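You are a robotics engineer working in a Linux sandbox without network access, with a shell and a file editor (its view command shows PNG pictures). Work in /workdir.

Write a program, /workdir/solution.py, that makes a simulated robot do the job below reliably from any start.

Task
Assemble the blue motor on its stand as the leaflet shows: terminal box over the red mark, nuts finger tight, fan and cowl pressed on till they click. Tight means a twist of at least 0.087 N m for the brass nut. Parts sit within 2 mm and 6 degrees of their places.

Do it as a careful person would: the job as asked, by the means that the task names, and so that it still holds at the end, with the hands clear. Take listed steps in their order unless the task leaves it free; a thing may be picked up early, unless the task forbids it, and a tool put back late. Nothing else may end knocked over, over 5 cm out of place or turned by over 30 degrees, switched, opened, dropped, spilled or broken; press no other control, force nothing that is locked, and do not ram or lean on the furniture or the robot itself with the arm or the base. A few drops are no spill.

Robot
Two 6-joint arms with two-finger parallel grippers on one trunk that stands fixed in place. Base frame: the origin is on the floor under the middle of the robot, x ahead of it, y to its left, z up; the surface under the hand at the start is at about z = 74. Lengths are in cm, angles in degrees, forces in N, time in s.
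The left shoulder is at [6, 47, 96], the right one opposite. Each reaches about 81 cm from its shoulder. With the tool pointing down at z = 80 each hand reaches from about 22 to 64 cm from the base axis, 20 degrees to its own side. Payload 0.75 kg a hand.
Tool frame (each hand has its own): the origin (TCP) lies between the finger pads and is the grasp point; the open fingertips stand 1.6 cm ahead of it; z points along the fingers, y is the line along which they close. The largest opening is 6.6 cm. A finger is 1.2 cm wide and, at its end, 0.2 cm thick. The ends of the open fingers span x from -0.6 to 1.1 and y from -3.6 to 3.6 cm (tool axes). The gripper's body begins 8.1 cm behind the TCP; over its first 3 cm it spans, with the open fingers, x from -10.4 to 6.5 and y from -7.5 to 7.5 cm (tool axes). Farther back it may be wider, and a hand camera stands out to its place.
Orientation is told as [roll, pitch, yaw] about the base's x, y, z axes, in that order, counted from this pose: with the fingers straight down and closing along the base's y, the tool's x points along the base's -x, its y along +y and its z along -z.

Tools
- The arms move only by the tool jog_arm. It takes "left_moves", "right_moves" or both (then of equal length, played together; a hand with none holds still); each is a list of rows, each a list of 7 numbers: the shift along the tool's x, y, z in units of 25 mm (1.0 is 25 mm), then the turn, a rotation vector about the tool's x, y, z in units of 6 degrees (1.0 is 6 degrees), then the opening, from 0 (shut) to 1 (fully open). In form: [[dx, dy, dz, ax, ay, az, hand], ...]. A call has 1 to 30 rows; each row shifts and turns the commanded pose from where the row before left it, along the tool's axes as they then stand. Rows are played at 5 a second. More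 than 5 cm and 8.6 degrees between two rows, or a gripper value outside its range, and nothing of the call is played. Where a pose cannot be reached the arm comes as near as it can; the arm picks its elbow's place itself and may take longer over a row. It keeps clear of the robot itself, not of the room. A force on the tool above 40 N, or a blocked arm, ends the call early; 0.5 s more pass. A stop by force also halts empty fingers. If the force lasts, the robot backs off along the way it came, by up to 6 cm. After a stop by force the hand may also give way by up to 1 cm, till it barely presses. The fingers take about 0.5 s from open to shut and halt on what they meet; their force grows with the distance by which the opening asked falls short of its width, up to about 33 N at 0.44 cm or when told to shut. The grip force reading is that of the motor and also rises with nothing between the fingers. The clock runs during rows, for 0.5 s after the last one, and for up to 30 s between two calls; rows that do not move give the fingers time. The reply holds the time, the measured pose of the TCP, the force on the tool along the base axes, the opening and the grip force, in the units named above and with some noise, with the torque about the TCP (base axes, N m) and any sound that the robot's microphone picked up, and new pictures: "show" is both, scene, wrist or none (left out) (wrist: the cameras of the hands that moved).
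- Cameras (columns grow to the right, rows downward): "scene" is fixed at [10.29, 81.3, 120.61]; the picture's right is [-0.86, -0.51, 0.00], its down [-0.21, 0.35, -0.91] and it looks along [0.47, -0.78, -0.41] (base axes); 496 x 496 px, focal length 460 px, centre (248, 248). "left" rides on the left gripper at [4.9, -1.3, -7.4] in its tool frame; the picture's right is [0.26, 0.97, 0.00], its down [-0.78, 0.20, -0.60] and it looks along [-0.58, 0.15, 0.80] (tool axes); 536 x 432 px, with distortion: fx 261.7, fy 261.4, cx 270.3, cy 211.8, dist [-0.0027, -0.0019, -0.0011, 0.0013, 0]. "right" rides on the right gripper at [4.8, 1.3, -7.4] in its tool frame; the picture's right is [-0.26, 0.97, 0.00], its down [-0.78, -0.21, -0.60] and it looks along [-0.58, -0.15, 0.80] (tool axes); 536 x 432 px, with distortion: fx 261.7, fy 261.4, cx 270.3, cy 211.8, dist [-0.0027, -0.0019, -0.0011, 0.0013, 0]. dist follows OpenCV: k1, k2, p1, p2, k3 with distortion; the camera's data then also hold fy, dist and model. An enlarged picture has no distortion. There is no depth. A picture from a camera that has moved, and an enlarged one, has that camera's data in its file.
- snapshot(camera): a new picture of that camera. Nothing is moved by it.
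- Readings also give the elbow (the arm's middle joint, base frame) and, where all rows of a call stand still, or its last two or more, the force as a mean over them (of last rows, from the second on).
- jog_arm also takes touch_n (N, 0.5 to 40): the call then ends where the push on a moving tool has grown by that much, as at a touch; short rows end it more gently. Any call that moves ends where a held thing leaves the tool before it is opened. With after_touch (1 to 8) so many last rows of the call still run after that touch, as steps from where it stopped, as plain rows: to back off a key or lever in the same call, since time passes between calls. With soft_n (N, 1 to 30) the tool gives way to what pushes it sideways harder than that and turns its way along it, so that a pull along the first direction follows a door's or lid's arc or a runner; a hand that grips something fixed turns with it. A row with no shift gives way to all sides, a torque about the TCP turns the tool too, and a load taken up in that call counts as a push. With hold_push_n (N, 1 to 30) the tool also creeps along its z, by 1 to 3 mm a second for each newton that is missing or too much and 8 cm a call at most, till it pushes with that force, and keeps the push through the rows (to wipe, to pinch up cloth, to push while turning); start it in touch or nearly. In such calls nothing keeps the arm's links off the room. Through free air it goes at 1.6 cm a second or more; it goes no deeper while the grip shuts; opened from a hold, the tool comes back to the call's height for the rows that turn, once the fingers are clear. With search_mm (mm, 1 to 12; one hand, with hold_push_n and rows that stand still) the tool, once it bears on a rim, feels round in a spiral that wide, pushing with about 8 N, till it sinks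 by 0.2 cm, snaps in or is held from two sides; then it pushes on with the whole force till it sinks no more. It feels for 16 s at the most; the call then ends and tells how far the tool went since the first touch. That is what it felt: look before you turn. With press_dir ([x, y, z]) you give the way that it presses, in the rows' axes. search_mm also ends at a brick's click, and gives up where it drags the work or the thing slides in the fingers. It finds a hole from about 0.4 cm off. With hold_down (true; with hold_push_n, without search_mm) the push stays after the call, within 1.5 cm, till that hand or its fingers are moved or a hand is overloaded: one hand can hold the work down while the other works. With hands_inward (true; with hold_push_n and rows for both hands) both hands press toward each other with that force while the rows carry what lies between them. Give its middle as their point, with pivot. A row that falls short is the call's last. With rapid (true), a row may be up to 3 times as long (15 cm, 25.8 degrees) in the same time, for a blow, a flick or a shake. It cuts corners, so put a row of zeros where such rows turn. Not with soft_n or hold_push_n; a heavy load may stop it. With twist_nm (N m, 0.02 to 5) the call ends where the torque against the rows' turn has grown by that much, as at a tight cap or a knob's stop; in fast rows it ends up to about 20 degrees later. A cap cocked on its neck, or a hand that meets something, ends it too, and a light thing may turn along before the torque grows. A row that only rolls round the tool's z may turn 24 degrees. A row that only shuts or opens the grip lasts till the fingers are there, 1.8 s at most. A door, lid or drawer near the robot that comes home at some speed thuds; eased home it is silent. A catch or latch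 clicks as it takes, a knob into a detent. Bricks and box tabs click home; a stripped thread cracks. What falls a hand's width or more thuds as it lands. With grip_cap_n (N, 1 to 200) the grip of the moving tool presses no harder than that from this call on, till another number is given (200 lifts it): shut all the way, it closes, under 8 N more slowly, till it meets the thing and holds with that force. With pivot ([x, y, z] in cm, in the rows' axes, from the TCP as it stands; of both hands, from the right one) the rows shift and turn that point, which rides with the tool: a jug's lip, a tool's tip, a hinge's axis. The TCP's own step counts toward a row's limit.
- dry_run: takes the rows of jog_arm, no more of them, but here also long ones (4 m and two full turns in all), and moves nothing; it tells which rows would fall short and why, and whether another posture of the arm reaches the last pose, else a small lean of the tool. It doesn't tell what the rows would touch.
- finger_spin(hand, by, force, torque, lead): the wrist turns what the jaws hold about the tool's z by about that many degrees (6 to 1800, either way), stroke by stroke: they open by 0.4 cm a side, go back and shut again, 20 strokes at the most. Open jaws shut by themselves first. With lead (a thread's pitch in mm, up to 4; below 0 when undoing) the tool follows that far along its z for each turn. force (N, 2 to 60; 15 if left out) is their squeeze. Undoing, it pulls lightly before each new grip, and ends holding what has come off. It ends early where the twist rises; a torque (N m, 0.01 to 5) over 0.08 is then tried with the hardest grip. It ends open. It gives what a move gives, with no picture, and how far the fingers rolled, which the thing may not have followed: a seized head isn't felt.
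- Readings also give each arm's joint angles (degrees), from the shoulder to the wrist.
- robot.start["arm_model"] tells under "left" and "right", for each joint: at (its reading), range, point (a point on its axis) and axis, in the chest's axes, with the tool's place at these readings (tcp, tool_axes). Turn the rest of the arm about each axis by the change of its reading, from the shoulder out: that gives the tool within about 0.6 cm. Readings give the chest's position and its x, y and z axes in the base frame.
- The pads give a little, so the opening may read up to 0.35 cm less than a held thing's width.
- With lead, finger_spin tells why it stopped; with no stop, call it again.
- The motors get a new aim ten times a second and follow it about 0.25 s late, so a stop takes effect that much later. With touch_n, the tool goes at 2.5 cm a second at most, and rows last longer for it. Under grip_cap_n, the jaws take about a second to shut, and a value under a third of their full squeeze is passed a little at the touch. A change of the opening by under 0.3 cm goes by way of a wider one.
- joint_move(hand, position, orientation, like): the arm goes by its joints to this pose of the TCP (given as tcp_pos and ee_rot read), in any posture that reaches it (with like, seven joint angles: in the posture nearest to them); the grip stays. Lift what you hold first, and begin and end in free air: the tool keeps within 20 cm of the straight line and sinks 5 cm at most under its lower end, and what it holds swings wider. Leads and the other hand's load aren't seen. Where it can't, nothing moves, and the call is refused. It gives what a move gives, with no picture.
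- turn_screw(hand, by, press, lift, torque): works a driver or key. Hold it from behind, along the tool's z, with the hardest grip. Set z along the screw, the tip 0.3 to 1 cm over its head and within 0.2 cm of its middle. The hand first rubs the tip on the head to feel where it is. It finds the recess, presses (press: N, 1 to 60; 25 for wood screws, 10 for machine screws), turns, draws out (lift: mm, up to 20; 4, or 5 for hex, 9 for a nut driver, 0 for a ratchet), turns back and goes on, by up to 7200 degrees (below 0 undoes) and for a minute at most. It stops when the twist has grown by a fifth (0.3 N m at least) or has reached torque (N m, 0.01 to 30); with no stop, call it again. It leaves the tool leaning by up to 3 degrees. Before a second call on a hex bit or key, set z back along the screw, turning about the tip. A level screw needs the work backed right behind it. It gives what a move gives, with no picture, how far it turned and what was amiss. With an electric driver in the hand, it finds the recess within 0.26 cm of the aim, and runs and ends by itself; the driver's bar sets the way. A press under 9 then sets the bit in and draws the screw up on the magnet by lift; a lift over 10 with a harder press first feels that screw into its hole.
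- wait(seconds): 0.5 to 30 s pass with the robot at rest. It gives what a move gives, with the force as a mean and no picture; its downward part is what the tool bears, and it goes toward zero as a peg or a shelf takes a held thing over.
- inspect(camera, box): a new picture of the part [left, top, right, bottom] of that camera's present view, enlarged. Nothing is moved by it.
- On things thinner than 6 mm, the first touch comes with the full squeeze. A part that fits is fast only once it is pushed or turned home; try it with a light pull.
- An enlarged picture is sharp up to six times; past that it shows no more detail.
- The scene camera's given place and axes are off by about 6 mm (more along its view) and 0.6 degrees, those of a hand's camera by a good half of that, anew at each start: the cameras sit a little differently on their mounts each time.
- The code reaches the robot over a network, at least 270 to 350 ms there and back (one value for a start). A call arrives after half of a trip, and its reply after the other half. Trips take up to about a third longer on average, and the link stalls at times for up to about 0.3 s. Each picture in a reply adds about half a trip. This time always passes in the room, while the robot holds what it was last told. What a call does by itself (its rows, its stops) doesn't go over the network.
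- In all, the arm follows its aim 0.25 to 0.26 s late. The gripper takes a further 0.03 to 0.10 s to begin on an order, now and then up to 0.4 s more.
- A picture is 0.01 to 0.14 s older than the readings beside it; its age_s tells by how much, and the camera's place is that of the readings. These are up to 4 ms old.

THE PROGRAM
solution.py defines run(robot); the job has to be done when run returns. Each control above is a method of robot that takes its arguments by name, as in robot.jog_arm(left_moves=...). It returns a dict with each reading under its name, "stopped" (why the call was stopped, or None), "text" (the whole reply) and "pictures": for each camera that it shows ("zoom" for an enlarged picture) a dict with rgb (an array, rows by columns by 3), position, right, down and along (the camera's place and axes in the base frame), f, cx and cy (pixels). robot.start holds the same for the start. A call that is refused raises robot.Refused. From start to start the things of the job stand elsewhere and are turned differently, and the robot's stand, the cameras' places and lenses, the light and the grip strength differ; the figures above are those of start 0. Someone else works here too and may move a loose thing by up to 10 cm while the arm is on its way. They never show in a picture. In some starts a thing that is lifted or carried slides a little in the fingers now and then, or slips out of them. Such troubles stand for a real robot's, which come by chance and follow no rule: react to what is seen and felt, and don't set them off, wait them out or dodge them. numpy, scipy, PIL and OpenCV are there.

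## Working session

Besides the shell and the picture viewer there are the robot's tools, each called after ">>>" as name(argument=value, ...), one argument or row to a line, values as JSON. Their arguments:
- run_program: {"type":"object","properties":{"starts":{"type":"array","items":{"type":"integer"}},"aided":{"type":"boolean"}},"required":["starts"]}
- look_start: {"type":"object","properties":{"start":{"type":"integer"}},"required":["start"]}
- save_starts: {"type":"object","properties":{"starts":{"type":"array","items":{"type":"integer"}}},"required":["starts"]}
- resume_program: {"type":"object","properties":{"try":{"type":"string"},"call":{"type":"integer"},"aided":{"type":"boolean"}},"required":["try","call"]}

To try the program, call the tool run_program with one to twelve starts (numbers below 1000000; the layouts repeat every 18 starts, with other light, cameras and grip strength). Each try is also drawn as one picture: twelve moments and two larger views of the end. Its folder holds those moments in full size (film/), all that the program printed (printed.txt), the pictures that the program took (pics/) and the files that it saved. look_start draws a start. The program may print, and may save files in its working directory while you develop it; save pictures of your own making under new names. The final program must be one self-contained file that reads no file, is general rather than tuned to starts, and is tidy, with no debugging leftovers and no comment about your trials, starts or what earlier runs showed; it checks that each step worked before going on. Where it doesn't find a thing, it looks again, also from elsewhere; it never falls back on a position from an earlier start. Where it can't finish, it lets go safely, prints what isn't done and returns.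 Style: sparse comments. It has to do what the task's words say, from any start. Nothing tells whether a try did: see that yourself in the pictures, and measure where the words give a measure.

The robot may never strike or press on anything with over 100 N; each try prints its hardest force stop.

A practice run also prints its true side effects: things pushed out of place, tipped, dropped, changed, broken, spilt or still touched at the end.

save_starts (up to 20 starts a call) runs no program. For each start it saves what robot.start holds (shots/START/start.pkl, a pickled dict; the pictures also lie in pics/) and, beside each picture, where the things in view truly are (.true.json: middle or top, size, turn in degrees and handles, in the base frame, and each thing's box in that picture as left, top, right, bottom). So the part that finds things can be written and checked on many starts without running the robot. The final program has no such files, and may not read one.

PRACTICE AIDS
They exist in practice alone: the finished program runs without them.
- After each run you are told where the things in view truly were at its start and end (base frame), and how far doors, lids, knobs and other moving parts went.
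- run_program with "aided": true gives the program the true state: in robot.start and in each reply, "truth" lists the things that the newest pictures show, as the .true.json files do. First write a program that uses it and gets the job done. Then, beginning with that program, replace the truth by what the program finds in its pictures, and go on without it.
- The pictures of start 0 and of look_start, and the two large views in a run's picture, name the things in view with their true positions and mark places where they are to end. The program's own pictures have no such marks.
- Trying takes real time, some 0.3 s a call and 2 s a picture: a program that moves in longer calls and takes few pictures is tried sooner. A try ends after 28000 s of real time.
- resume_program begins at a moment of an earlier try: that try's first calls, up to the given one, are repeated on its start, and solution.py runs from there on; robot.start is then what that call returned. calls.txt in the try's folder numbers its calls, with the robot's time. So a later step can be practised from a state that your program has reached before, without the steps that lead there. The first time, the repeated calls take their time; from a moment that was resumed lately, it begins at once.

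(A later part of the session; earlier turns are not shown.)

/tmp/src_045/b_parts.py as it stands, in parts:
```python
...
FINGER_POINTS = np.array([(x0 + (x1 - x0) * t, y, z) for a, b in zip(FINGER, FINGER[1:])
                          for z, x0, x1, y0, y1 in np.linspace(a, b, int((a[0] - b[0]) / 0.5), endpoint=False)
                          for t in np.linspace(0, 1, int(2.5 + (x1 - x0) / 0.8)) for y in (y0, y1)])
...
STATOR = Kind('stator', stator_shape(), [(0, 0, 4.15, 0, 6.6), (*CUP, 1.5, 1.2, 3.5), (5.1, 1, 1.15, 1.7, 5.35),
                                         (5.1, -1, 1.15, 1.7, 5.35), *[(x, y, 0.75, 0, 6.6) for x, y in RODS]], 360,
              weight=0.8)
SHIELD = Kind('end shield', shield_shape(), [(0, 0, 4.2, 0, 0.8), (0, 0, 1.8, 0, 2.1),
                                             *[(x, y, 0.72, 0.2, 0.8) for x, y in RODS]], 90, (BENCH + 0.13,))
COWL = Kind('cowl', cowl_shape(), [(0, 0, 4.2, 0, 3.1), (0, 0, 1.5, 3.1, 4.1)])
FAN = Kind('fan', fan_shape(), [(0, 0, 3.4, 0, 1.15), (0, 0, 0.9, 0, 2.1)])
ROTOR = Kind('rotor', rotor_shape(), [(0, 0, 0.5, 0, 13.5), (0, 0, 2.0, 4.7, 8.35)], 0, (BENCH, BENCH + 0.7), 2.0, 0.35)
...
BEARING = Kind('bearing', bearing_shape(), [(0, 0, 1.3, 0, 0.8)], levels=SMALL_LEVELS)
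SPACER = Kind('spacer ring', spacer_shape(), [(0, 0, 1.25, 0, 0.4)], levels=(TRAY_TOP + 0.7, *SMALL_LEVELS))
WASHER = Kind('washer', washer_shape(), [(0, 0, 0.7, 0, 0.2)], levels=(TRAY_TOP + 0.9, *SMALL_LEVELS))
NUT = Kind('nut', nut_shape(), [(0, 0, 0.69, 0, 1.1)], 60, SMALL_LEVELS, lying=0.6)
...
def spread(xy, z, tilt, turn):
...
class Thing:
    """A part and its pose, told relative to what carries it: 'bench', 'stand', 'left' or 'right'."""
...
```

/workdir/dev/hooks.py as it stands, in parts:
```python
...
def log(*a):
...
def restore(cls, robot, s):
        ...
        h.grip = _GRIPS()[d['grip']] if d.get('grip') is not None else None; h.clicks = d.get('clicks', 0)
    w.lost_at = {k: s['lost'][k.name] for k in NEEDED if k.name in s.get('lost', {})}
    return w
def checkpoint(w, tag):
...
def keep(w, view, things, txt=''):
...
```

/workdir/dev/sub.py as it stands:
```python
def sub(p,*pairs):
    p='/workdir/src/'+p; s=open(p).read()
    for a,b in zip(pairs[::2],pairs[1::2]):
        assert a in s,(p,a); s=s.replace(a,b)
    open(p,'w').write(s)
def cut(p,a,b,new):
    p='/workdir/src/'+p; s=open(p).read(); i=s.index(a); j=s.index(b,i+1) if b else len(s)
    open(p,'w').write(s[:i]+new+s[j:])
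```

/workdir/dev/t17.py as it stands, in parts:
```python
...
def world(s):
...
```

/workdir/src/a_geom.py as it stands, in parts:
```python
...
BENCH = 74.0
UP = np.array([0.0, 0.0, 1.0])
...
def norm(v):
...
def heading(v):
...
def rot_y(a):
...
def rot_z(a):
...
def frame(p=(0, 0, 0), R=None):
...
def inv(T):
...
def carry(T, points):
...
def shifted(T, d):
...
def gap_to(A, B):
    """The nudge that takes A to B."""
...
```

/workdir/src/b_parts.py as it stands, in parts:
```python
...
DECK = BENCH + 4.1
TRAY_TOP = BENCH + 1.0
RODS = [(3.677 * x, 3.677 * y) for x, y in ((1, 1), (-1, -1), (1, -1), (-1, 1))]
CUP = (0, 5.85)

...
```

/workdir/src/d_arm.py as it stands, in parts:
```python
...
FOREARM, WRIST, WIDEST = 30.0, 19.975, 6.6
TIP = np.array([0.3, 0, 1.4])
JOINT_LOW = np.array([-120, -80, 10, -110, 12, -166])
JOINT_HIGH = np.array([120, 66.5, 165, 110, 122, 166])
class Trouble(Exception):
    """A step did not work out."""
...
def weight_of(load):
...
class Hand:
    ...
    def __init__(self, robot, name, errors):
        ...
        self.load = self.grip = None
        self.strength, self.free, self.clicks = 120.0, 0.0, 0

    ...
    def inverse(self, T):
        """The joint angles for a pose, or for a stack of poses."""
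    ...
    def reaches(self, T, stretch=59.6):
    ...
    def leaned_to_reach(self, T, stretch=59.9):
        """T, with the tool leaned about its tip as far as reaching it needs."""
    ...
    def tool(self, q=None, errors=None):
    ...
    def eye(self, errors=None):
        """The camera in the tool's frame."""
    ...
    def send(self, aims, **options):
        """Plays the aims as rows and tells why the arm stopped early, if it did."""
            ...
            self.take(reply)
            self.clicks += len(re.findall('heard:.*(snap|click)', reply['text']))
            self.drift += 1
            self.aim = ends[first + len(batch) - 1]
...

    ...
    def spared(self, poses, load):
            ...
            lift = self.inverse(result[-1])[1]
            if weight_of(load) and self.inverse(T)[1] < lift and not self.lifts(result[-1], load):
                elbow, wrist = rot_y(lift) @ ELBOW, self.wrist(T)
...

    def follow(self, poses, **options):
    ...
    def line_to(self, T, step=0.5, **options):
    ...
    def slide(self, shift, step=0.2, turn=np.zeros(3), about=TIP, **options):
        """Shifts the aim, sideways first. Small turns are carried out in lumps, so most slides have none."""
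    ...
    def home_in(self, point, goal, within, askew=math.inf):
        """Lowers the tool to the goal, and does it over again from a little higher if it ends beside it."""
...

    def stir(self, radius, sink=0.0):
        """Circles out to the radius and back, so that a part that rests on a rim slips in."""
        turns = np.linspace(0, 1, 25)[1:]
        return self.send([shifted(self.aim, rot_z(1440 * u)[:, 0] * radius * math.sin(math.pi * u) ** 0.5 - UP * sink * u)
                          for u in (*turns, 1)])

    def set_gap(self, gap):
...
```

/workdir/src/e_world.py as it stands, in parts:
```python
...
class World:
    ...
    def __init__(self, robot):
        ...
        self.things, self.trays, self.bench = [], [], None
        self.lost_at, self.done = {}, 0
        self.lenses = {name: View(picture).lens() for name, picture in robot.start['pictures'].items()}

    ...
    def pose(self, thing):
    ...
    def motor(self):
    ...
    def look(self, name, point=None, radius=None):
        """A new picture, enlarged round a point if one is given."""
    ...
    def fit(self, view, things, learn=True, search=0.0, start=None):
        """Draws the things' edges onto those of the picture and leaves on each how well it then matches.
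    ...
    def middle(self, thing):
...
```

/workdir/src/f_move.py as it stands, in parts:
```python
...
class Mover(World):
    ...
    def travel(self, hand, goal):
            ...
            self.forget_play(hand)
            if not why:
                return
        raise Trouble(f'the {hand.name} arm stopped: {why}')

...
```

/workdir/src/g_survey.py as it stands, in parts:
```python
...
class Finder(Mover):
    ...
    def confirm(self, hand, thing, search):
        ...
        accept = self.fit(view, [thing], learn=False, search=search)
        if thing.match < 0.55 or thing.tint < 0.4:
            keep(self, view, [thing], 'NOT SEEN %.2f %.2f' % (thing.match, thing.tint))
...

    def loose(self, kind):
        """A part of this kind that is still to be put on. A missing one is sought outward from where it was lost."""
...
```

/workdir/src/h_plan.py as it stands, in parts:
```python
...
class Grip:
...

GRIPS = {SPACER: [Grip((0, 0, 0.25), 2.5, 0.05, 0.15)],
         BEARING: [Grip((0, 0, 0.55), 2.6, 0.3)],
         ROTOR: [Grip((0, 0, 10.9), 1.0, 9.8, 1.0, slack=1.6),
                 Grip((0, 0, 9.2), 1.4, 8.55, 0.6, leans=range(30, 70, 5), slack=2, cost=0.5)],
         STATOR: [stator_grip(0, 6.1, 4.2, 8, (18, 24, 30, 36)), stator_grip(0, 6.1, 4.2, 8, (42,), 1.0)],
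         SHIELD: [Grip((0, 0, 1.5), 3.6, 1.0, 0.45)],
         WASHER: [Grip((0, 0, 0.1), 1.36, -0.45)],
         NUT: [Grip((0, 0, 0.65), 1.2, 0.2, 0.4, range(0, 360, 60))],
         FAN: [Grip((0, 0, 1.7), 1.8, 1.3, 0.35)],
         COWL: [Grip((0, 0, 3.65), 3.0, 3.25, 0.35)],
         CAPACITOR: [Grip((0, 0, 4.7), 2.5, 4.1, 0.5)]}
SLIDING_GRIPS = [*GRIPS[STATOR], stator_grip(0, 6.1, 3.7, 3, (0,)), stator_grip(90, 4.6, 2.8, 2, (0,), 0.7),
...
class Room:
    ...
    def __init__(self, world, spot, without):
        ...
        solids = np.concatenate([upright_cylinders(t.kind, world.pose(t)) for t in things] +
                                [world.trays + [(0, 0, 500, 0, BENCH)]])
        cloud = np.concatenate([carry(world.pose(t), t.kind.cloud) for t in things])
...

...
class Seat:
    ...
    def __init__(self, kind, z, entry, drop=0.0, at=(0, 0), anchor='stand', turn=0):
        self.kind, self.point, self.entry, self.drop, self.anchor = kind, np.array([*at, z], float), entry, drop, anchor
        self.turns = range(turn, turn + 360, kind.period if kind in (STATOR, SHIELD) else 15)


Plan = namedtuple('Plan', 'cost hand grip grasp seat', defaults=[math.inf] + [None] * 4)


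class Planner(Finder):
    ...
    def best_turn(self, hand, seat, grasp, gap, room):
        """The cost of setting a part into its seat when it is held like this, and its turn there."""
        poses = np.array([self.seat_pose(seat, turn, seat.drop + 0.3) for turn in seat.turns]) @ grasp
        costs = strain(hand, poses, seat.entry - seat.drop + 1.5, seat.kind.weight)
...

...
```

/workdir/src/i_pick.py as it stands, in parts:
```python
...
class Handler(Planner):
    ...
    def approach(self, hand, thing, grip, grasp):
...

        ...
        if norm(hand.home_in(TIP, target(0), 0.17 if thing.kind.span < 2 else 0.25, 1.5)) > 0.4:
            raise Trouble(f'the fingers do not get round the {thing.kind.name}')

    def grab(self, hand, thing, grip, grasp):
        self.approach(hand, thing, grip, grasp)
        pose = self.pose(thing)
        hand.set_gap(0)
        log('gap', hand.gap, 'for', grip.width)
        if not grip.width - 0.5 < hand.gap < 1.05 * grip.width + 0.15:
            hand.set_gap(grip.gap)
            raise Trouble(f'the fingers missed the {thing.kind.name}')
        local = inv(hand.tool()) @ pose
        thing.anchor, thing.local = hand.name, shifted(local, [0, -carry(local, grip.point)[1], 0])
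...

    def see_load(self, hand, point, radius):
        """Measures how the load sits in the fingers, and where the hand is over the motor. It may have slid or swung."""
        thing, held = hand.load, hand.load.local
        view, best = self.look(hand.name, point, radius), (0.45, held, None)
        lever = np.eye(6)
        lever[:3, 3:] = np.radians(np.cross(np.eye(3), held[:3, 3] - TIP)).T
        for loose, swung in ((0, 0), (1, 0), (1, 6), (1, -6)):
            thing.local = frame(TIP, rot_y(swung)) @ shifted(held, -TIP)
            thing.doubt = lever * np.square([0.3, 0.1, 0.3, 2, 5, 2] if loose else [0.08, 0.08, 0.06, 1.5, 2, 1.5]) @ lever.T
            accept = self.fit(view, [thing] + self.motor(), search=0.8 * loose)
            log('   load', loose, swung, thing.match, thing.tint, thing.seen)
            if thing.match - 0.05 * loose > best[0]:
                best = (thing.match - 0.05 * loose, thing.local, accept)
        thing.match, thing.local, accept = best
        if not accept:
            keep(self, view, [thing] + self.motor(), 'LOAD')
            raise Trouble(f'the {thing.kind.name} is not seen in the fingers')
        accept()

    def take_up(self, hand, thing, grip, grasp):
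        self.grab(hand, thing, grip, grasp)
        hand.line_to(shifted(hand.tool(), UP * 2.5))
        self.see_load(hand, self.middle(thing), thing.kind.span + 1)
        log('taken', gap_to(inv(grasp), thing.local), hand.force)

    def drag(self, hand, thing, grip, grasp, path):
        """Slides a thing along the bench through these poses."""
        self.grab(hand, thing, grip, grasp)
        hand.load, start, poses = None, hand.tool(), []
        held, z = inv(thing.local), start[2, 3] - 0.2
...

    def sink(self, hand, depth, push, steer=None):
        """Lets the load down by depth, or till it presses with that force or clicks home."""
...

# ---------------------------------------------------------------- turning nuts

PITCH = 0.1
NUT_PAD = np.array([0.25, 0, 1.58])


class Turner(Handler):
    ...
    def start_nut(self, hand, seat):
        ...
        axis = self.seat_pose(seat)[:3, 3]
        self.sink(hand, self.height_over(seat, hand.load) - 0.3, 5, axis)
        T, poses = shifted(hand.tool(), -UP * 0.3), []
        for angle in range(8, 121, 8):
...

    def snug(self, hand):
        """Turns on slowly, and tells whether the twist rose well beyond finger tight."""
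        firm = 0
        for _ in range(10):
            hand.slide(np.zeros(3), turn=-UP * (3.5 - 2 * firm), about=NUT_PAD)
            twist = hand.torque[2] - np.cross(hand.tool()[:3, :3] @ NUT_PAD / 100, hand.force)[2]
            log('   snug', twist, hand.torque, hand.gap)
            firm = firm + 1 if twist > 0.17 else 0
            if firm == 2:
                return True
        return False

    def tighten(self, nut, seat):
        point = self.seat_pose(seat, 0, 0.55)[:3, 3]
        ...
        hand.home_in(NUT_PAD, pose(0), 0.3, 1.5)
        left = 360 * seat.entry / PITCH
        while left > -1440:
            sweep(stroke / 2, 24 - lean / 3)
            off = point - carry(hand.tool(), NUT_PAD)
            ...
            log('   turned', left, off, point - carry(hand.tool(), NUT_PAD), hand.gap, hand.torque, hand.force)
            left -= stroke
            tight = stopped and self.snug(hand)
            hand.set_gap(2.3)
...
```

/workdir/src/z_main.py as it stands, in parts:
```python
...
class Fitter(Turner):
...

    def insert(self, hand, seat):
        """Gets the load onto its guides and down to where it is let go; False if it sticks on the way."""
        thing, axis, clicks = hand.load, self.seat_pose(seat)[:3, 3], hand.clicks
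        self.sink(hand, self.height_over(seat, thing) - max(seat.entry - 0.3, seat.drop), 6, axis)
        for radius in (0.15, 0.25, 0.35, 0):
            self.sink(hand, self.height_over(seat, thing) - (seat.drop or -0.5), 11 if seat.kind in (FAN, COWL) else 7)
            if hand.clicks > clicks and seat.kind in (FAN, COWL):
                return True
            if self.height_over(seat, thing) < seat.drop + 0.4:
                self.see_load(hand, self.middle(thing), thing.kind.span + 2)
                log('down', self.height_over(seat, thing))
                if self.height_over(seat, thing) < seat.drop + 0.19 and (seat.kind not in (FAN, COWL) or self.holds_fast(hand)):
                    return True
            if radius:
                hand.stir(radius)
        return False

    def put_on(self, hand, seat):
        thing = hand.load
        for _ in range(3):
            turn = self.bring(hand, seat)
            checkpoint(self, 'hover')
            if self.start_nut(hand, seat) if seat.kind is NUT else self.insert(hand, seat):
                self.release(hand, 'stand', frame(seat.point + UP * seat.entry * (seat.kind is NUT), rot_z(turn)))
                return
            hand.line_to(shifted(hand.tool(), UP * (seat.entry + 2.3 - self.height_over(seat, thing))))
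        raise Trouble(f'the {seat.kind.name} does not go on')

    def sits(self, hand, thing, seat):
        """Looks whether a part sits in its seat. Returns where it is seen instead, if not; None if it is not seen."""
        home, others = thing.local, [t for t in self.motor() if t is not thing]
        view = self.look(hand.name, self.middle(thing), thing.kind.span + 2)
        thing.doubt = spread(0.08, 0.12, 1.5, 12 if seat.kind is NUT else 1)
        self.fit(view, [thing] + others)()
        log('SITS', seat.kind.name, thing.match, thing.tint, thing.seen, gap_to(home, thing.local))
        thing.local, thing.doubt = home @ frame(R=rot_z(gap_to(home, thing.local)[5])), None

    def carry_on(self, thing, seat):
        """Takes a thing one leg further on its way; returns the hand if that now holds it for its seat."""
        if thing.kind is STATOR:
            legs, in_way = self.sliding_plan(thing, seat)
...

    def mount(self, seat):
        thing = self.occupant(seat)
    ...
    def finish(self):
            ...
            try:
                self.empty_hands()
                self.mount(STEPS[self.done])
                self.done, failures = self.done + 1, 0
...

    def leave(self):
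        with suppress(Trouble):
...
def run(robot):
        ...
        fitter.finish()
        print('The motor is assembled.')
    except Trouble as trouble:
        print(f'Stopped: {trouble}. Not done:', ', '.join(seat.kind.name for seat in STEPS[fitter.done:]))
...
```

View /tmp/a.png

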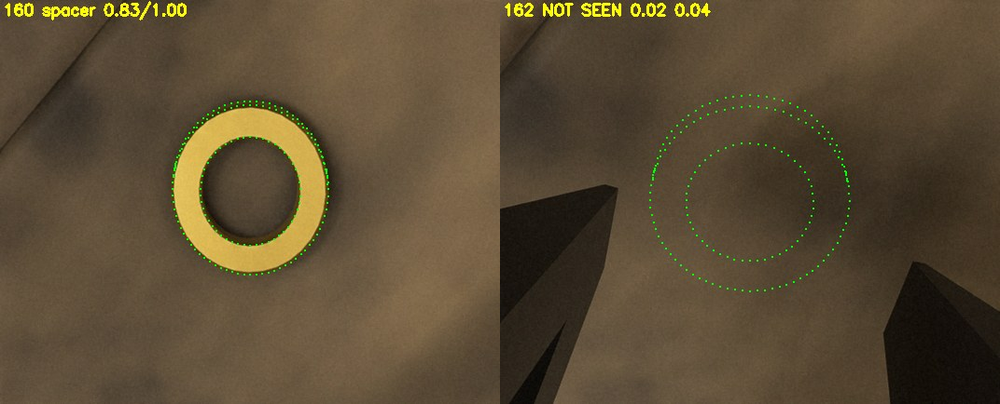

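```bash
cd /workdir && cp -r src /tmp/src_046 && python - <<'E'
exec(open('/workdir/dev/sub.py').read())
# --- arm
sub('d_arm.py',"if weight_of(load) and self.inverse(T)[1] < lift","if weight_of(load) > 0.5 and self.inverse(T)[1] < lift",
"""            self.clicks += len(re.findall('heard:.*(snap|click)', reply['text']))
""","""            self.clicks += len(re.findall('heard:.*snap', reply['text'])) - len(re.findall('heard:.*pop', reply['text']))
""",
"self.strength, self.free, self.clicks = 120.0, 0.0, 0","self.strength, self.clicks = 120.0, 0",
'''    def stir(self, radius, sink=0.0):
        """Circles out to the radius and back, so that a part that rests on a rim slips in."""
        turns = np.linspace(0, 1, 25)[1:]
        return self.send([shifted(self.aim, rot_z(1440 * u)[:, 0] * radius * math.sin(math.pi * u) ** 0.5 - UP * sink * u)
                          for u in (*turns, 1)])
''','''    def sink(self, point, goal, push, steer=False):
        """Lets a point of the tool down to the goal's height, or till it presses with that force or a click is heard."""
        clicks, push = self.clicks, push + DRAG - 2 * weight_of(self.load)
        for _ in range(25):
            off, missing = goal - carry(self.tool(), point), push - self.force[2]
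            log('   sink', off, self.force)
            if off[2] > -0.08 or missing < 0 or self.clicks > clicks:
                break
            leg = np.clip(min(-off[2], missing / 8), 0.2, 0.3 if steer else 1.0)
            if self.slide(np.r_[0.6 * steer * off[:2], -leg], 0.3):
                break

    def stir(self, radius):
        """Circles out to the radius and back, so that a part that rests on a rim slips in."""
        turns = np.linspace(0, 1, 25)[1:]
        self.send([shifted(self.aim, rot_z(1440 * u)[:, 0] * radius * math.sin(math.pi * u) ** 0.5) for u in (*turns, 1)])

    def rise(self, height):
        self.line_to(self.leaned_to_reach(shifted(self.tool(), UP * height), 60.2))
''',
"TIP = np.array([0.3, 0, 1.4])\n","TIP, END = np.array([0.3, 0, 1.4]), np.array([0.25, 0, 1.58])\nDRAG = 2.5  # the upward force that the joints' friction shows while the tool sinks freely\n")
sub('f_move.py',"""            if not why:
                return
        raise Trouble(f'the {hand.name} arm stopped: {why}')""","""            if not why and norm(gap_to(hand.tool(), goal)[:3]) < 2:
                return
        raise Trouble(f'the {hand.name} arm does not get there')""")
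# --- grips
sub('h_plan.py',"""GRIPS = {SPACER: [Grip((0, 0, 0.25), 2.5, 0.05, 0.15)],
         BEARING: [Grip((0, 0, 0.55), 2.6, 0.3)],
         ROTOR: [Grip((0, 0, 10.9), 1.0, 9.8, 1.0, slack=1.6),
                 Grip((0, 0, 9.2), 1.4, 8.55, 0.6, leans=range(30, 70, 5), slack=2, cost=0.5)],""",
"""GRIPS = {SPACER: [Grip((0, 0, 0.25), 2.5, 0.05, 0.15)],
         BEARING: [Grip((0, 0, 0.62), 2.6, 0.37, 0.22)],
         ROTOR: [Grip((0, 0, 11.05), 1.0, 10.1, 0.9, slack=1.6),
                 Grip((0, 0, 9.25), 1.4, 8.65, 0.5, leans=range(30, 70, 5), slack=2, cost=0.5),
                 Grip((0, 0, 7.3), 4.0, 6.0, 0.6, leans=range(50, 70, 5), slack=1.4, cost=3)],""",
"""         WASHER: [Grip((0, 0, 0.1), 1.36, -0.45)],
         NUT: [Grip((0, 0, 0.65), 1.2, 0.2, 0.4, range(0, 360, 60))],""",
"""         WASHER: [Grip((0, 0, 0.1), 1.36, -0.45), Grip((0, 0, 0.1), 1.36, 0, 0.1, leans=LEANS[:8], ahead=0.6, cost=2)],
         NUT: [Grip((0, 0, 0.7), 1.2, 0.25, 0.4, range(30, 360, 60)),
               Grip((0, 0, 0.6), 1.39, 0.1, 0.25, range(0, 360, 60), range(40, 65, 5), cost=3)],""",
"CAPACITOR: [Grip((0, 0, 4.7), 2.5, 4.1, 0.5)]}","CAPACITOR: [Grip((0, 0, 4.7), 2.5, 4.1, 0.5), Grip((0, 0, 4.3), 2.5, 3.5, 0.5, leans=range(45, 70, 5), cost=1)]}",
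"""[world.trays + [(0, 0, 500, 0, BENCH)]])""","""[np.array(world.trays + [(0, 0, 500, 0, BENCH)]) - [0, 0, 0, 0, 0.3]])""",
"""        self.turns = range(turn, turn + 360, kind.period if kind in (STATOR, SHIELD) else 15)
""","""        self.turns = range(turn, turn + 360, kind.period if kind in (STATOR, SHIELD) else 15)

    def let_go(self, grasp):
        \"\"\"The drop, or more where the fingertips would land on the rim of the bearing's pocket.\"\"\"
        return max(self.drop, RIM - self.point[2] - carry(grasp, FINGER_POINTS[:6])[:, 2].min())
""","self.seat_pose(seat, turn, seat.drop + 0.3)","self.seat_pose(seat, turn, seat.let_go(grasp) + 0.3)")
sub('a_geom.py',"TRAY_TOP = BENCH + 1.0\n","TRAY_TOP = BENCH + 1.0\nRIM = 0.87\n") if 'TRAY_TOP =' in open('src/a_geom.py').read() else sub('b_parts.py',"TRAY_TOP = BENCH + 1.0\n","TRAY_TOP = BENCH + 1.0\nRIM = 0.87\n")
# --- seeking
sub('g_survey.py',"if thing.match < 0.55 or thing.tint < 0.4:","if thing.match < 0.4 + search / 10 or thing.tint < 0.4:")
cut('g_survey.py',"    def loose(self, kind):",None,'''    def seek(self, kind, spot, turn=0):
        """Looks for missing parts of a kind round a spot, standing or lying."""
        hand = self.nearest_hand(spot)
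        with suppress(Trouble):
            self.face(hand, spot, 26, 0, turn * hand.side)
            if kind.span > 1:
                self.gather(self.look(hand.name), [kind], spot, 20, True)
            for x, y in ((0, 0), (-8, -8), (-8, 8), (8, -8), (8, 8)) * (kind.span < 2):
                if self.lacking(kind):
                    self.gather(self.look(hand.name, spot + [x, y, 0], 8), [kind], spot + [x, y, 0], 8, True)

    def loose(self, kind):
        """A part of this kind that is still to be put on. A missing one is sought outward from where it was lost."""
        (low, high), near = self.bench, self.lost_at.get(kind, self.pose(self.stand)[:3, 3])
        grid = [np.array([x, y, BENCH]) for x in np.arange(low[0] + 6, high[0] + 6, 14)
                for y in np.arange(low[1], high[1] + 10, 16)]
        looks = [(near, 0), (near, 50), *[(spot, 0) for spot in sorted(grid, key=lambda spot: norm(spot - near))]]
        while not (known := [t for t in self.things if t.kind is kind and t.anchor == 'bench']):
            if not looks:
                raise Trouble(f'the {kind.name} was not found')
            self.seek(kind, *looks.pop(0))
        return max(known, key=lambda t: t.match)
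''')
# --- handling
sub('i_pick.py',"""            raise Trouble(f'the fingers do not get round the {thing.kind.name}')
""","""            raise Trouble(f'the fingers do not get round the {thing.kind.name}')
        if grip is GRIPS[WASHER][1]:
            hand.sink(TIP, carry(target(-0.4), TIP), 3, True)
""")
cut('i_pick.py',"    def see_load(","    def drag(",'''    def see_load(self, hand, point, radius):
        """Measures where the hand is over the motor and how the load sits in the fingers; it may have slid or swung."""
        thing, held = hand.load, hand.load.local
        view, best = self.look(hand.name, point, radius), (0.42, held, None)
        pinch = carry(held, hand.grip.point)
        lever = np.eye(6)
        lever[:3, 3:] = np.radians(np.cross(np.eye(3), held[:3, 3] - pinch)).T
        for loose, swung in ((0, 0), *[(1, angle) for angle in (0, 6, -6, 13, -13, 21, -21, 30, -30)]):
            if abs(swung) > 6 and best[0] > 0.6:
                break
            thing.local = frame(pinch, rot_y(swung)) @ shifted(held, -pinch)
            thing.doubt = lever * np.square([0.3, 0.1, 0.3, 3, 6, 6] if loose else [0.08, 0.08, 0.06, 1.5, 2, 1.5]) @ lever.T
            accept = self.fit(view, [thing] + self.motor(), search=0.8 * loose)
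            log('   load', loose, swung, thing.match, thing.tint, thing.seen)
            if thing.match - 0.05 * loose > best[0] and thing.tint > 0.4:
                best = (thing.match - 0.05 * loose, thing.local, accept)
        thing.match, thing.local, accept = best
        keep(self, view, [thing] + self.motor(), 'LOAD') if not accept else None
        if accept:
            accept()
        return accept is not None

    def take_up(self, hand, thing, grip, grasp):
        self.grab(hand, thing, grip, grasp)
        hand.rise(2.5)
        self.see_load(hand, self.middle(thing), thing.kind.span + 1)
        log('taken', gap_to(inv(grasp), thing.local), hand.force)

''')
cut('i_pick.py',"    def sink(","# ---------------------------------------------------------------- turning",'''    def let_down(self, hand, seat, height, push, steer=False):
        hand.sink(hand.load.local[:3, 3], self.seat_pose(seat, 0, height)[:3, 3], push, steer)

    def bring(self, hand, seat):
        """Holds the load just over the place where it first meets its guides; returns its turn there."""
        def goal(height):
            return self.seat_pose(seat, turn, seat.entry + height) @ inv(thing.local)

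        thing, mouth = hand.load, self.seat_pose(seat, 0, seat.entry + 0.5)[:3, 3]
        room = Room(self, mouth, thing)
        for _ in range(3):
            cost, turn = self.best_turn(hand, seat, inv(thing.local), hand.grip.width + 0.4, room)
            log('bring', cost, turn)
            if not hand.reaches(goal(1.1), 60):
                break
            self.travel(hand, hand.leaned_to_reach(goal(2.3)))
            for height, within, askew in ((1.1, 0.5, 0.7), (0.25, 0.1, 1.3))[:2 if seat.anchor == 'stand' else 1]:
                if not self.see_load(hand, mouth, thing.kind.radius + 3) and seat.anchor == 'stand':
                    raise Trouble(f'the {thing.kind.name} is not seen in the fingers')
                if norm(gap_to(hand.tool(), goal(height))[3:]) > 7:
                    break
                hand.home_in(thing.local[:3, 3], goal(height), within, askew)
            else:
                return turn
        raise Trouble(f'the {thing.kind.name} sits badly in the fingers')

    def off_seat(self, seat, thing):
        return (self.pose(thing) - self.seat_pose(seat))[:3, 3]

    def release(self, hand, anchor, local):
        thing = hand.load
        if hand.force[2] > DRAG + 5 and thing.kind not in (SPACER, WASHER):
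            hand.follow([hand.tool()])
        hand.load = None
        hand.set_gap(hand.grip.width + 0.6)
        thing.anchor, thing.local, thing.doubt = anchor, local, None
        hand.rise(2.5)

    def set_down(self, hand, stop):
        self.bring(hand, stop)
        self.let_down(hand, stop, -0.5, 3)
        self.release(hand, 'bench', resting(self.pose(hand.load), stop.kind))


''')
sub('i_pick.py',"NUT_PAD = np.array([0.25, 0, 1.58])\n","","NUT_PAD","END",
"        self.sink(hand, self.height_over(seat, hand.load) - 0.3, 5, axis)\n","        self.let_down(hand, seat, 0.3, 5, True)\n")
cut('i_pick.py',"    def snug(","    def tighten(",'''    def snug(self, hand):
        """Turns on slowly till the twist is well beyond finger tight, or the nut's corners begin to part the jaws."""
        firm, gap = 0, hand.gap
        for _ in range(10):
            hand.slide(np.zeros(3), turn=-UP * (3.5 - 2 * firm), about=END)
            twist = hand.torque[2] - np.cross(hand.tool()[:3, :3] @ END / 100, hand.force)[2]
            log('   snug', twist, hand.torque, hand.gap)
            firm = firm + 1 if twist > 0.22 - 0.06 * (hand.gap > gap + 0.08) else 0
            if firm == 2:
                return True
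        return False

''')
# --- the job
cut('z_main.py',"    def insert(","    def carry_on(",'''    def insert(self, hand, seat):
        """Gets the load onto its guides and down to where it is let go; False if it sticks on the way."""
        thing, clicks, snaps = hand.load, hand.clicks, seat.kind in (FAN, COWL)
        drop = seat.let_go(inv(thing.local))
        if seat.kind in (SPACER, WASHER):
            # A thin ring swings in the fingers when it is pushed; let go at the first touch, it finds its way.
            self.let_down(hand, seat, max(drop, seat.entry - 0.4), 2.5, True)
            off = self.off_seat(seat, thing)
            log('down', off, drop)
            return off[2] < seat.entry - 0.25 or (off[2] < max(drop, seat.entry) + 0.25 and norm(off[:2]) < 0.12)
        self.let_down(hand, seat, max(drop, seat.entry - 0.3), 5, True)
        for radius in (0.15, 0.25, 0.35, 0):
            self.let_down(hand, seat, drop or -0.5, 11 if snaps else 6)
            if snaps and hand.clicks > clicks:
                return True
            if self.off_seat(seat, thing)[2] < drop + 0.5:
                self.see_load(hand, self.middle(thing), thing.kind.span + 2)
                log('down', self.off_seat(seat, thing), drop)
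                if self.off_seat(seat, thing)[2] < drop + (0.5 if snaps else 0.2):
                    return True
            if radius:
                hand.stir(radius)
        return False

    def put_on(self, hand, seat):
        thing = hand.load
        for _ in range(3):
            turn = self.bring(hand, seat)
            checkpoint(self, 'hover')
            if self.start_nut(hand, seat) if seat.kind is NUT else self.insert(hand, seat):
                self.release(hand, 'stand', frame(seat.point + UP * seat.entry * (seat.kind is NUT), rot_z(turn)))
                return
            hand.rise(seat.entry + 2.3 - self.off_seat(seat, thing)[2])
        raise Trouble(f'the {seat.kind.name} does not go on')

    def sits(self, hand, thing):
        """Whether a part is seen in its seat and, if it is to click, has done so."""
        view = self.look(hand.name, self.middle(thing), thing.kind.span + 2)
        twin = Thing(thing.kind, 'stand', thing.local, spread(0.05, 0.03, 0.7, 12 if thing.kind is NUT else 1))
        accept = self.fit(view, [twin] + [t for t in self.motor() if t is not thing])
        log('SITS', thing.kind.name, twin.match, twin.tint, twin.seen)
        if twin.match < (0.66 if thing.kind.span < 2 else 0.42) or twin.tint < 0.4:
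            keep(self, view, [twin], 'NOT SEATED')
            return False
        accept()
        thing.local = frame(thing.local[:3, 3], rot_z(heading(twin.local[:, 0])))
        return sum(h.clicks for h in self.hands.values()) >= {FAN: 1, COWL: 2}.get(thing.kind, -9)

    def press_home(self, hand, seat):
        """Presses and rubs a part that has not gone home with the fingertips."""
        top, clicks = self.seat_pose(seat, 0, seat.kind.height)[:3, 3], hand.clicks
        snaps = seat.kind in (FAN, COWL)
        hand.set_gap(max(0.6, GRIPS[seat.kind][0].width - 0.8))
        hand.home_in(END, frame(top + UP * 1.3, hand.tool()[:3, :3]) @ frame(-END), 0.12)
        for radius in (0.25, 0.35, 0):
            hand.sink(END, top - UP * 0.4 * snaps, 15 if snaps else 3.5, True)
            if hand.clicks > clicks or carry(hand.tool(), END)[2] < top[2] + 0.1 or not radius:
                break
            hand.stir(radius)
        hand.rise(2.5)

    def check(self, thing, seat):
        """Makes sure of a part that has been put on. One that has fallen off is taken up again."""
        hand = min(self.hands.values(), key=lambda h: norm(h.tool()[:3, 3] - self.middle(thing)))
        for _ in range(0 if seat.kind in (ROTOR, STATOR, NUT) else 2):
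            if self.sits(hand, thing):
                return
            self.press_home(hand, seat)
        if self.sits(hand, thing):
            return
        self.face(hand, self.middle(thing), 20, 10, 30)
        if self.sits(hand, thing):
            return
        self.lose(thing)
        missing = self.lacking(seat.kind)
        self.seek(seat.kind, self.lost_at[seat.kind])
        if self.lacking(seat.kind) < missing:
            raise Trouble(f'the {seat.kind.name} has fallen off')
        self.things.append(thing)
        self.doubtful.append(seat.kind.name)

''')
cut('z_main.py',"    def mount(","    def leave(",'''    def holder(self, seat, keep_hold):
        """The hand that still holds the part for a seat. Any other load is set down, or noted as lost."""
        for hand in self.hands.values():
            thing = hand.load
            if thing and hand.gap < 0.15:
                hand.load = None
                self.lose(thing)
            elif thing:
                grasp, room = inv(thing.local), Room(self, self.seat_pose(seat)[:3, 3], thing)
                if keep_hold and thing.kind is seat.kind and self.best_turn(hand, seat, grasp, hand.gap, room)[0] < math.inf:
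                    return hand
                self.set_down(hand, self.nearest_stop(hand))
        return None

    def occupant(self, seat):
        return next((t for t in self.motor() if t.kind is seat.kind and norm(t.local[:3, 3] - seat.point) < 1), None)

    def mount(self, seat, keep_hold):
        for _ in range(9):
            thing = self.occupant(seat)
            if thing:
                if seat.kind is NUT:
                    self.tighten(thing, seat)
                return self.check(thing, seat)
            hand = self.holder(seat, keep_hold) or self.carry_on(self.loose(seat.kind), seat)
            if hand:
                self.put_on(hand, seat)
            checkpoint(self, 'leg')
        raise Trouble(f'the {seat.kind.name} does not get to the stand')

    def finish(self):
        failures = 0
        while self.done < len(STEPS):
            checkpoint(self, f'step {self.done} {STEPS[self.done].kind.name}')
            try:
                self.mount(STEPS[self.done], keep_hold=failures % 2)
                self.done, failures = self.done + 1, 0
            except Trouble as trouble:
                log('TROUBLE', trouble)
                failures += 1
                if failures > 7:
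                    raise

''')
sub('z_main.py',"            self.empty_hands()\n","            self.holder(STEPS[0], keep_hold=False)\n",
"""        print('The motor is assembled.')
""","""        print(f'Not surely in place: {", ".join(fitter.doubtful)}.' if fitter.doubtful else 'The motor is assembled.')
""")
sub('e_world.py',"self.lost_at, self.done = {}, 0","self.lost_at, self.doubtful, self.done = {}, [], 0")
sub('../dev/hooks.py',"    w.lost_at = {k","    w.__dict__.setdefault('doubtful', [])\n    w.lost_at = {k")
E
python build.py; python -m pyflakes solution.py 2>/dev/null | head; grep -n "height_over\|hand.free\|empty_hands\|hand_by" src/*.py; cat dev/t21.py
```

```text
2058 lines
"""offline plan of the whole job"""
exec(open('/workdir/dev/t17.py').read().split("if __name__")[0])
for s in map(int,sys.argv[1:]) if sys.argv[1:] else range(18):
    w=world(s); out=[]; t0=time.time()
    w.things.append(Thing(NUT,'bench',next(t for t in w.things if t.kind is NUT).local.copy())); extra=w.things[-1]; extra.local[2,3]-=30
    for seat in STEPS:
        t=next(t for t in w.things if t.kind is seat.kind and t.anchor=='bench'); o=seat.kind.name[:3]+':'
        if t is extra: t.local[2,3]+=30
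        try:
          for leg in range(6):
            u=t
            if t.kind is STATOR:
                legs,way=w.sliding_plan(t,seat); p,P=legs[0]
                if way: u,p=way[0],w.aside(way[0],[T for _,Q in legs for T in Q]); o+=u.kind.name[:3]
            else: p=w.plan(t,seat)
            o+='%s%d'%(p.hand.name[0].upper(),angle_between(p.grasp[:3,2],-UP)+.5)
            if u.kind is STATOR and len(legs)>1: u.local=P[-1]
            elif p.seat is seat: break
            else: u.local=w.seat_pose(p.seat)
            o+='(%d,%d)'%tuple(u.local[:2,3])
          t.anchor,t.local='stand',frame(seat.point)
          if t.kind is NUT: h,l,m,st=w.longest_stroke(t,w.seat_pose(seat,0,.55)[:3,3]); o+='~%s%d/%d'%(h.name[0].upper(),l,st)
        except Trouble as e: o+='XXXX'
        t.anchor,t.local='stand',frame(seat.point); out.append(o)
    print(s,*out,'%.0fs'%(time.time()-t0),flush=True)
```

```bash
cd /workdir && python - <<'E'
exec(open('/workdir/dev/sub.py').read())
sub('i_pick.py',"if hand.force[2] > DRAG + 5 and thing.kind not in (SPACER, WASHER):","if norm(hand.force) > 9 and thing.kind not in (SPACER, WASHER, STATOR):",
"""        left = 360 * seat.entry / PITCH
        while left > -1440:
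""","""        while (left := self.off_seat(seat, nut)[2] / PITCH * 360) > -1080:
""","""            hand.set_gap(0)
            stopped =""","""            hand.set_gap(0)
            if hand.gap < 0.8:
                hand.set_gap(2.3)
                self.lose(nut)
                raise Trouble('a nut has come off')
            stopped =""","            left -= stroke\n","            nut.local = shifted(nut.local, -UP * PITCH * stroke / 360)\n",
"                hand.line_to(shifted(hand.tool(), UP * 2.5))\n                return","                return hand.rise(2.5)")
sub('../dev/t21.py',"""        t=next(t for t in w.things if t.kind is seat.kind and t.anchor=='bench'); o""","""        t=next((t for t in w.things if t.kind is seat.kind and t.anchor=='bench'),None)
        if t is None: out.append('-'); continue
        o""")
E
(python dev/t21.py 0 1 2 3 4 5 6 7 8 > /tmp/p1.txt 2>&1 & python dev/t21.py 9 10 11 12 13 14 15 16 17 > /tmp/p2.txt 2>&1; wait); cat /tmp/p1.txt /tmp/p2.txt
```

```text
0 spa:L25 bea:L25 rot:L60 sta:R42(45,-6)R3(43,1)L31 bea:L25 end:R8(45,-4)L25 was:L25 was:L30 was:L12 was:L40 nut:L25~L30/60 nut:L30~L36/60 nut:L12~L24/120 nut:L40XXXX fan:L30 cow:R0(42,-9)L30 cap:L0(39,6)R45 15s
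1 spa:L0 bea:L0 rot:L55 sta:R25 bea:L0 end:R0(27,-4)L0 was:L0 was:L0 was:L0 was:L16 nut:L0~L0/300 nut:L0~L0/300 nut:L0~L0/300 nut:L16~L30/120 fan:L4 cow:R0(27,-4)L4 cap:R16 5s
2 spa:L0 bea:L0 rot:L16 sta:endR8(32,-21)R25(34,6)L20 bea:L0 end:R0(32,1)L0 was:L0 was:L0 was:L0 was:L12 nut:L0~L0/300 nut:L0~L0/300 nut:L0~L0/300 nut:L12~L18/120 fan:L0 cow:R0(32,1)L0 cap:R0(34,0)L8 14s
3 spa:L16 bea:L20 rot:L25 sta:R25 bea:L20 end:R8 was:L20 was:L16 was:L4 was:R35 nut:L20~R0/300 nut:L20~L42/120 nut:L4~L6/120 nut:L35~R12/120 fan:L0(31,3)R8 cow:R12 cap:R8 3s
4 spa:L0 bea:L0 rot:L0 sta:R3(32,-21)R43 bea:L0 end:L0 was:L0 was:L0 was:L0 was:L0 nut:L0~L0/300 nut:L0~L0/300 nut:L0~L0/300 nut:L0~L0/300 fan:L0 cow:R0(27,6)L0 cap:L0 11s
5 spa:L8 bea:L8 rot:L25 sta:R31(35,7)L20 bea:L12 end:R0(35,0)L12 was:L12 was:L12 was:L0 was:L25 nut:L12~L18/120 nut:L12~L24/120 nut:L0~L0/300 nut:L25~L30/60 fan:L12 cow:R0(35,0)L12 cap:R25 7s
6 spa:L0 bea:L0 rot:L0 sta:endL12(32,22)R2(34,5)L20 bea:L0 end:L0 was:L0 was:L0 was:L0 was:L8 nut:L0~L0/300 nut:L0~L0/300 nut:L0~L0/300 nut:L12~L18/120 fan:L0 cow:R0(35,0)L0 cap:L8 11s
7 spa:L4 bea:L4 rot:L16 sta:R43 bea:L8 end:L12 was:L4 was:L8 was:L0 was:L20 nut:L4~L12/120 nut:L8~L12/120 nut:L0~L0/300 nut:L20~L24/60 fan:L8 cow:R0(33,1)L8 cap:R25 5s
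8 spa:L0 bea:L0 rot:L20 sta:R5(52,-20)R31 bea:L0 end:R0(28,-4)L0 was:L0 was:L0 was:L0 was:L12 nut:L0~L0/300 nut:L0~L0/300 nut:L0~L0/300 nut:L12~L18/120 fan:L0 cow:R0(28,-4)L0 cap:L0(30,-3)R12 9s
9 spa:L4 bea:L4 rot:R25 sta:R20 bea:L8 end:L8 was:L8 was:L8 was:L0 - nut:L8~R6/120 nut:L8~L12/120 nut:L0~L0/300 nut:L20~R36/120 fan:L8 cow:R0(31,-6)L12 cap:R8 3s
10 spa:L25 bea:L25 rot:R30 sta:R20 bea:R20 end:R0 was:L30 was:L25 was:L12 was:R25 nut:L30~R0/300 nut:L25~R18/120 nut:L12~R0/300 nut:L40~R0/300 fan:L0(32,3)R0 cow:R0 cap:R8 4s
11 spa:L0 bea:L0 rot:L4 sta:endR0(33,-20)R42(34,4)L20 bea:L4 end:R0(33,0)L4 was:L0 was:L4 was:L0 was:L16 nut:L0~L0/300 nut:L4~L6/120 nut:L0~L0/300 nut:L16~L36/120 fan:L4 cow:R0(33,0)L4 cap:R35 13s
12 spa:L0 bea:L0 rot:L16 sta:R3(59,-22)R37 bea:L8 end:R0(32,1)L8 was:L4 was:L8 was:L0 was:L20 nut:L4~L6/120 nut:L8~L12/120 nut:L0~L0/300 nut:L20~L24/60 fan:L8 cow:R0(32,0)L8 cap:R25 12s
13 spa:L0 bea:L0 rot:L20 sta:endR0(36,-13)R20(38,6)L20 bea:L4 end:R0(36,-3)L4 was:L0 was:L4 was:L0 was:L16 nut:L0~L0/300 nut:L4~L6/120 nut:L0~L0/300 nut:L16~L36/120 fan:L4 cow:R0(36,-3)L4 cap:R50 9s
14 spa:L20 bea:L20 rot:R25 sta:R3(51,-27)R20 bea:R8 end:R0 was:L25 was:L20 was:L8 was:R20 nut:L25~R0/300 nut:L20~R30/120 nut:L8~R0/300 nut:L35~R0/300 fan:L0(29,0)R4 cow:R4 cap:R25 5s
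15 spa:L0 bea:L0 rot:L8 sta:R3(58,-19)R43 bea:L4 end:L16 was:L4 was:L4 was:L0 was:L16 nut:L4~L6/120 nut:L4~L6/120 nut:L0~L0/300 nut:L16~L18/60 fan:L8 cow:R0(32,1)L8 cap:R30 6s
16 spa:L0 bea:L0 rot:L8 sta:R2(57,-12)R37 bea:L4 end:L8 was:L4 was:L4 was:L0 was:L16 nut:L4~L6/120 nut:L4~L6/120 nut:L0~L0/300 nut:L16~L18/60 fan:L8 cow:R0(31,0)L8 cap:R25 4s
17 spa:L0 bea:L0 rot:L0 sta:endL0(32,18)R25(33,5)L20 bea:L0 end:L0 was:L0 was:L0 was:L0 was:L4 nut:L0~L0/300 nut:L0~L0/300 nut:L0~L0/300 nut:L4~L6/120 fan:L0 cow:R0(33,0)L0 cap:L0 8s
```

```bash
cd /workdir && python build.py && free -g | head -2; df -h /workdir | tail -1; du -sh runs/046_start5
```

```text
2060 lines
               total        used        free      shared  buff/cache   available
Mem:               3           0           3           0           0           3
/dev/vda        252G  2.1G   80G   3% /
71M	runs/046_start5
```

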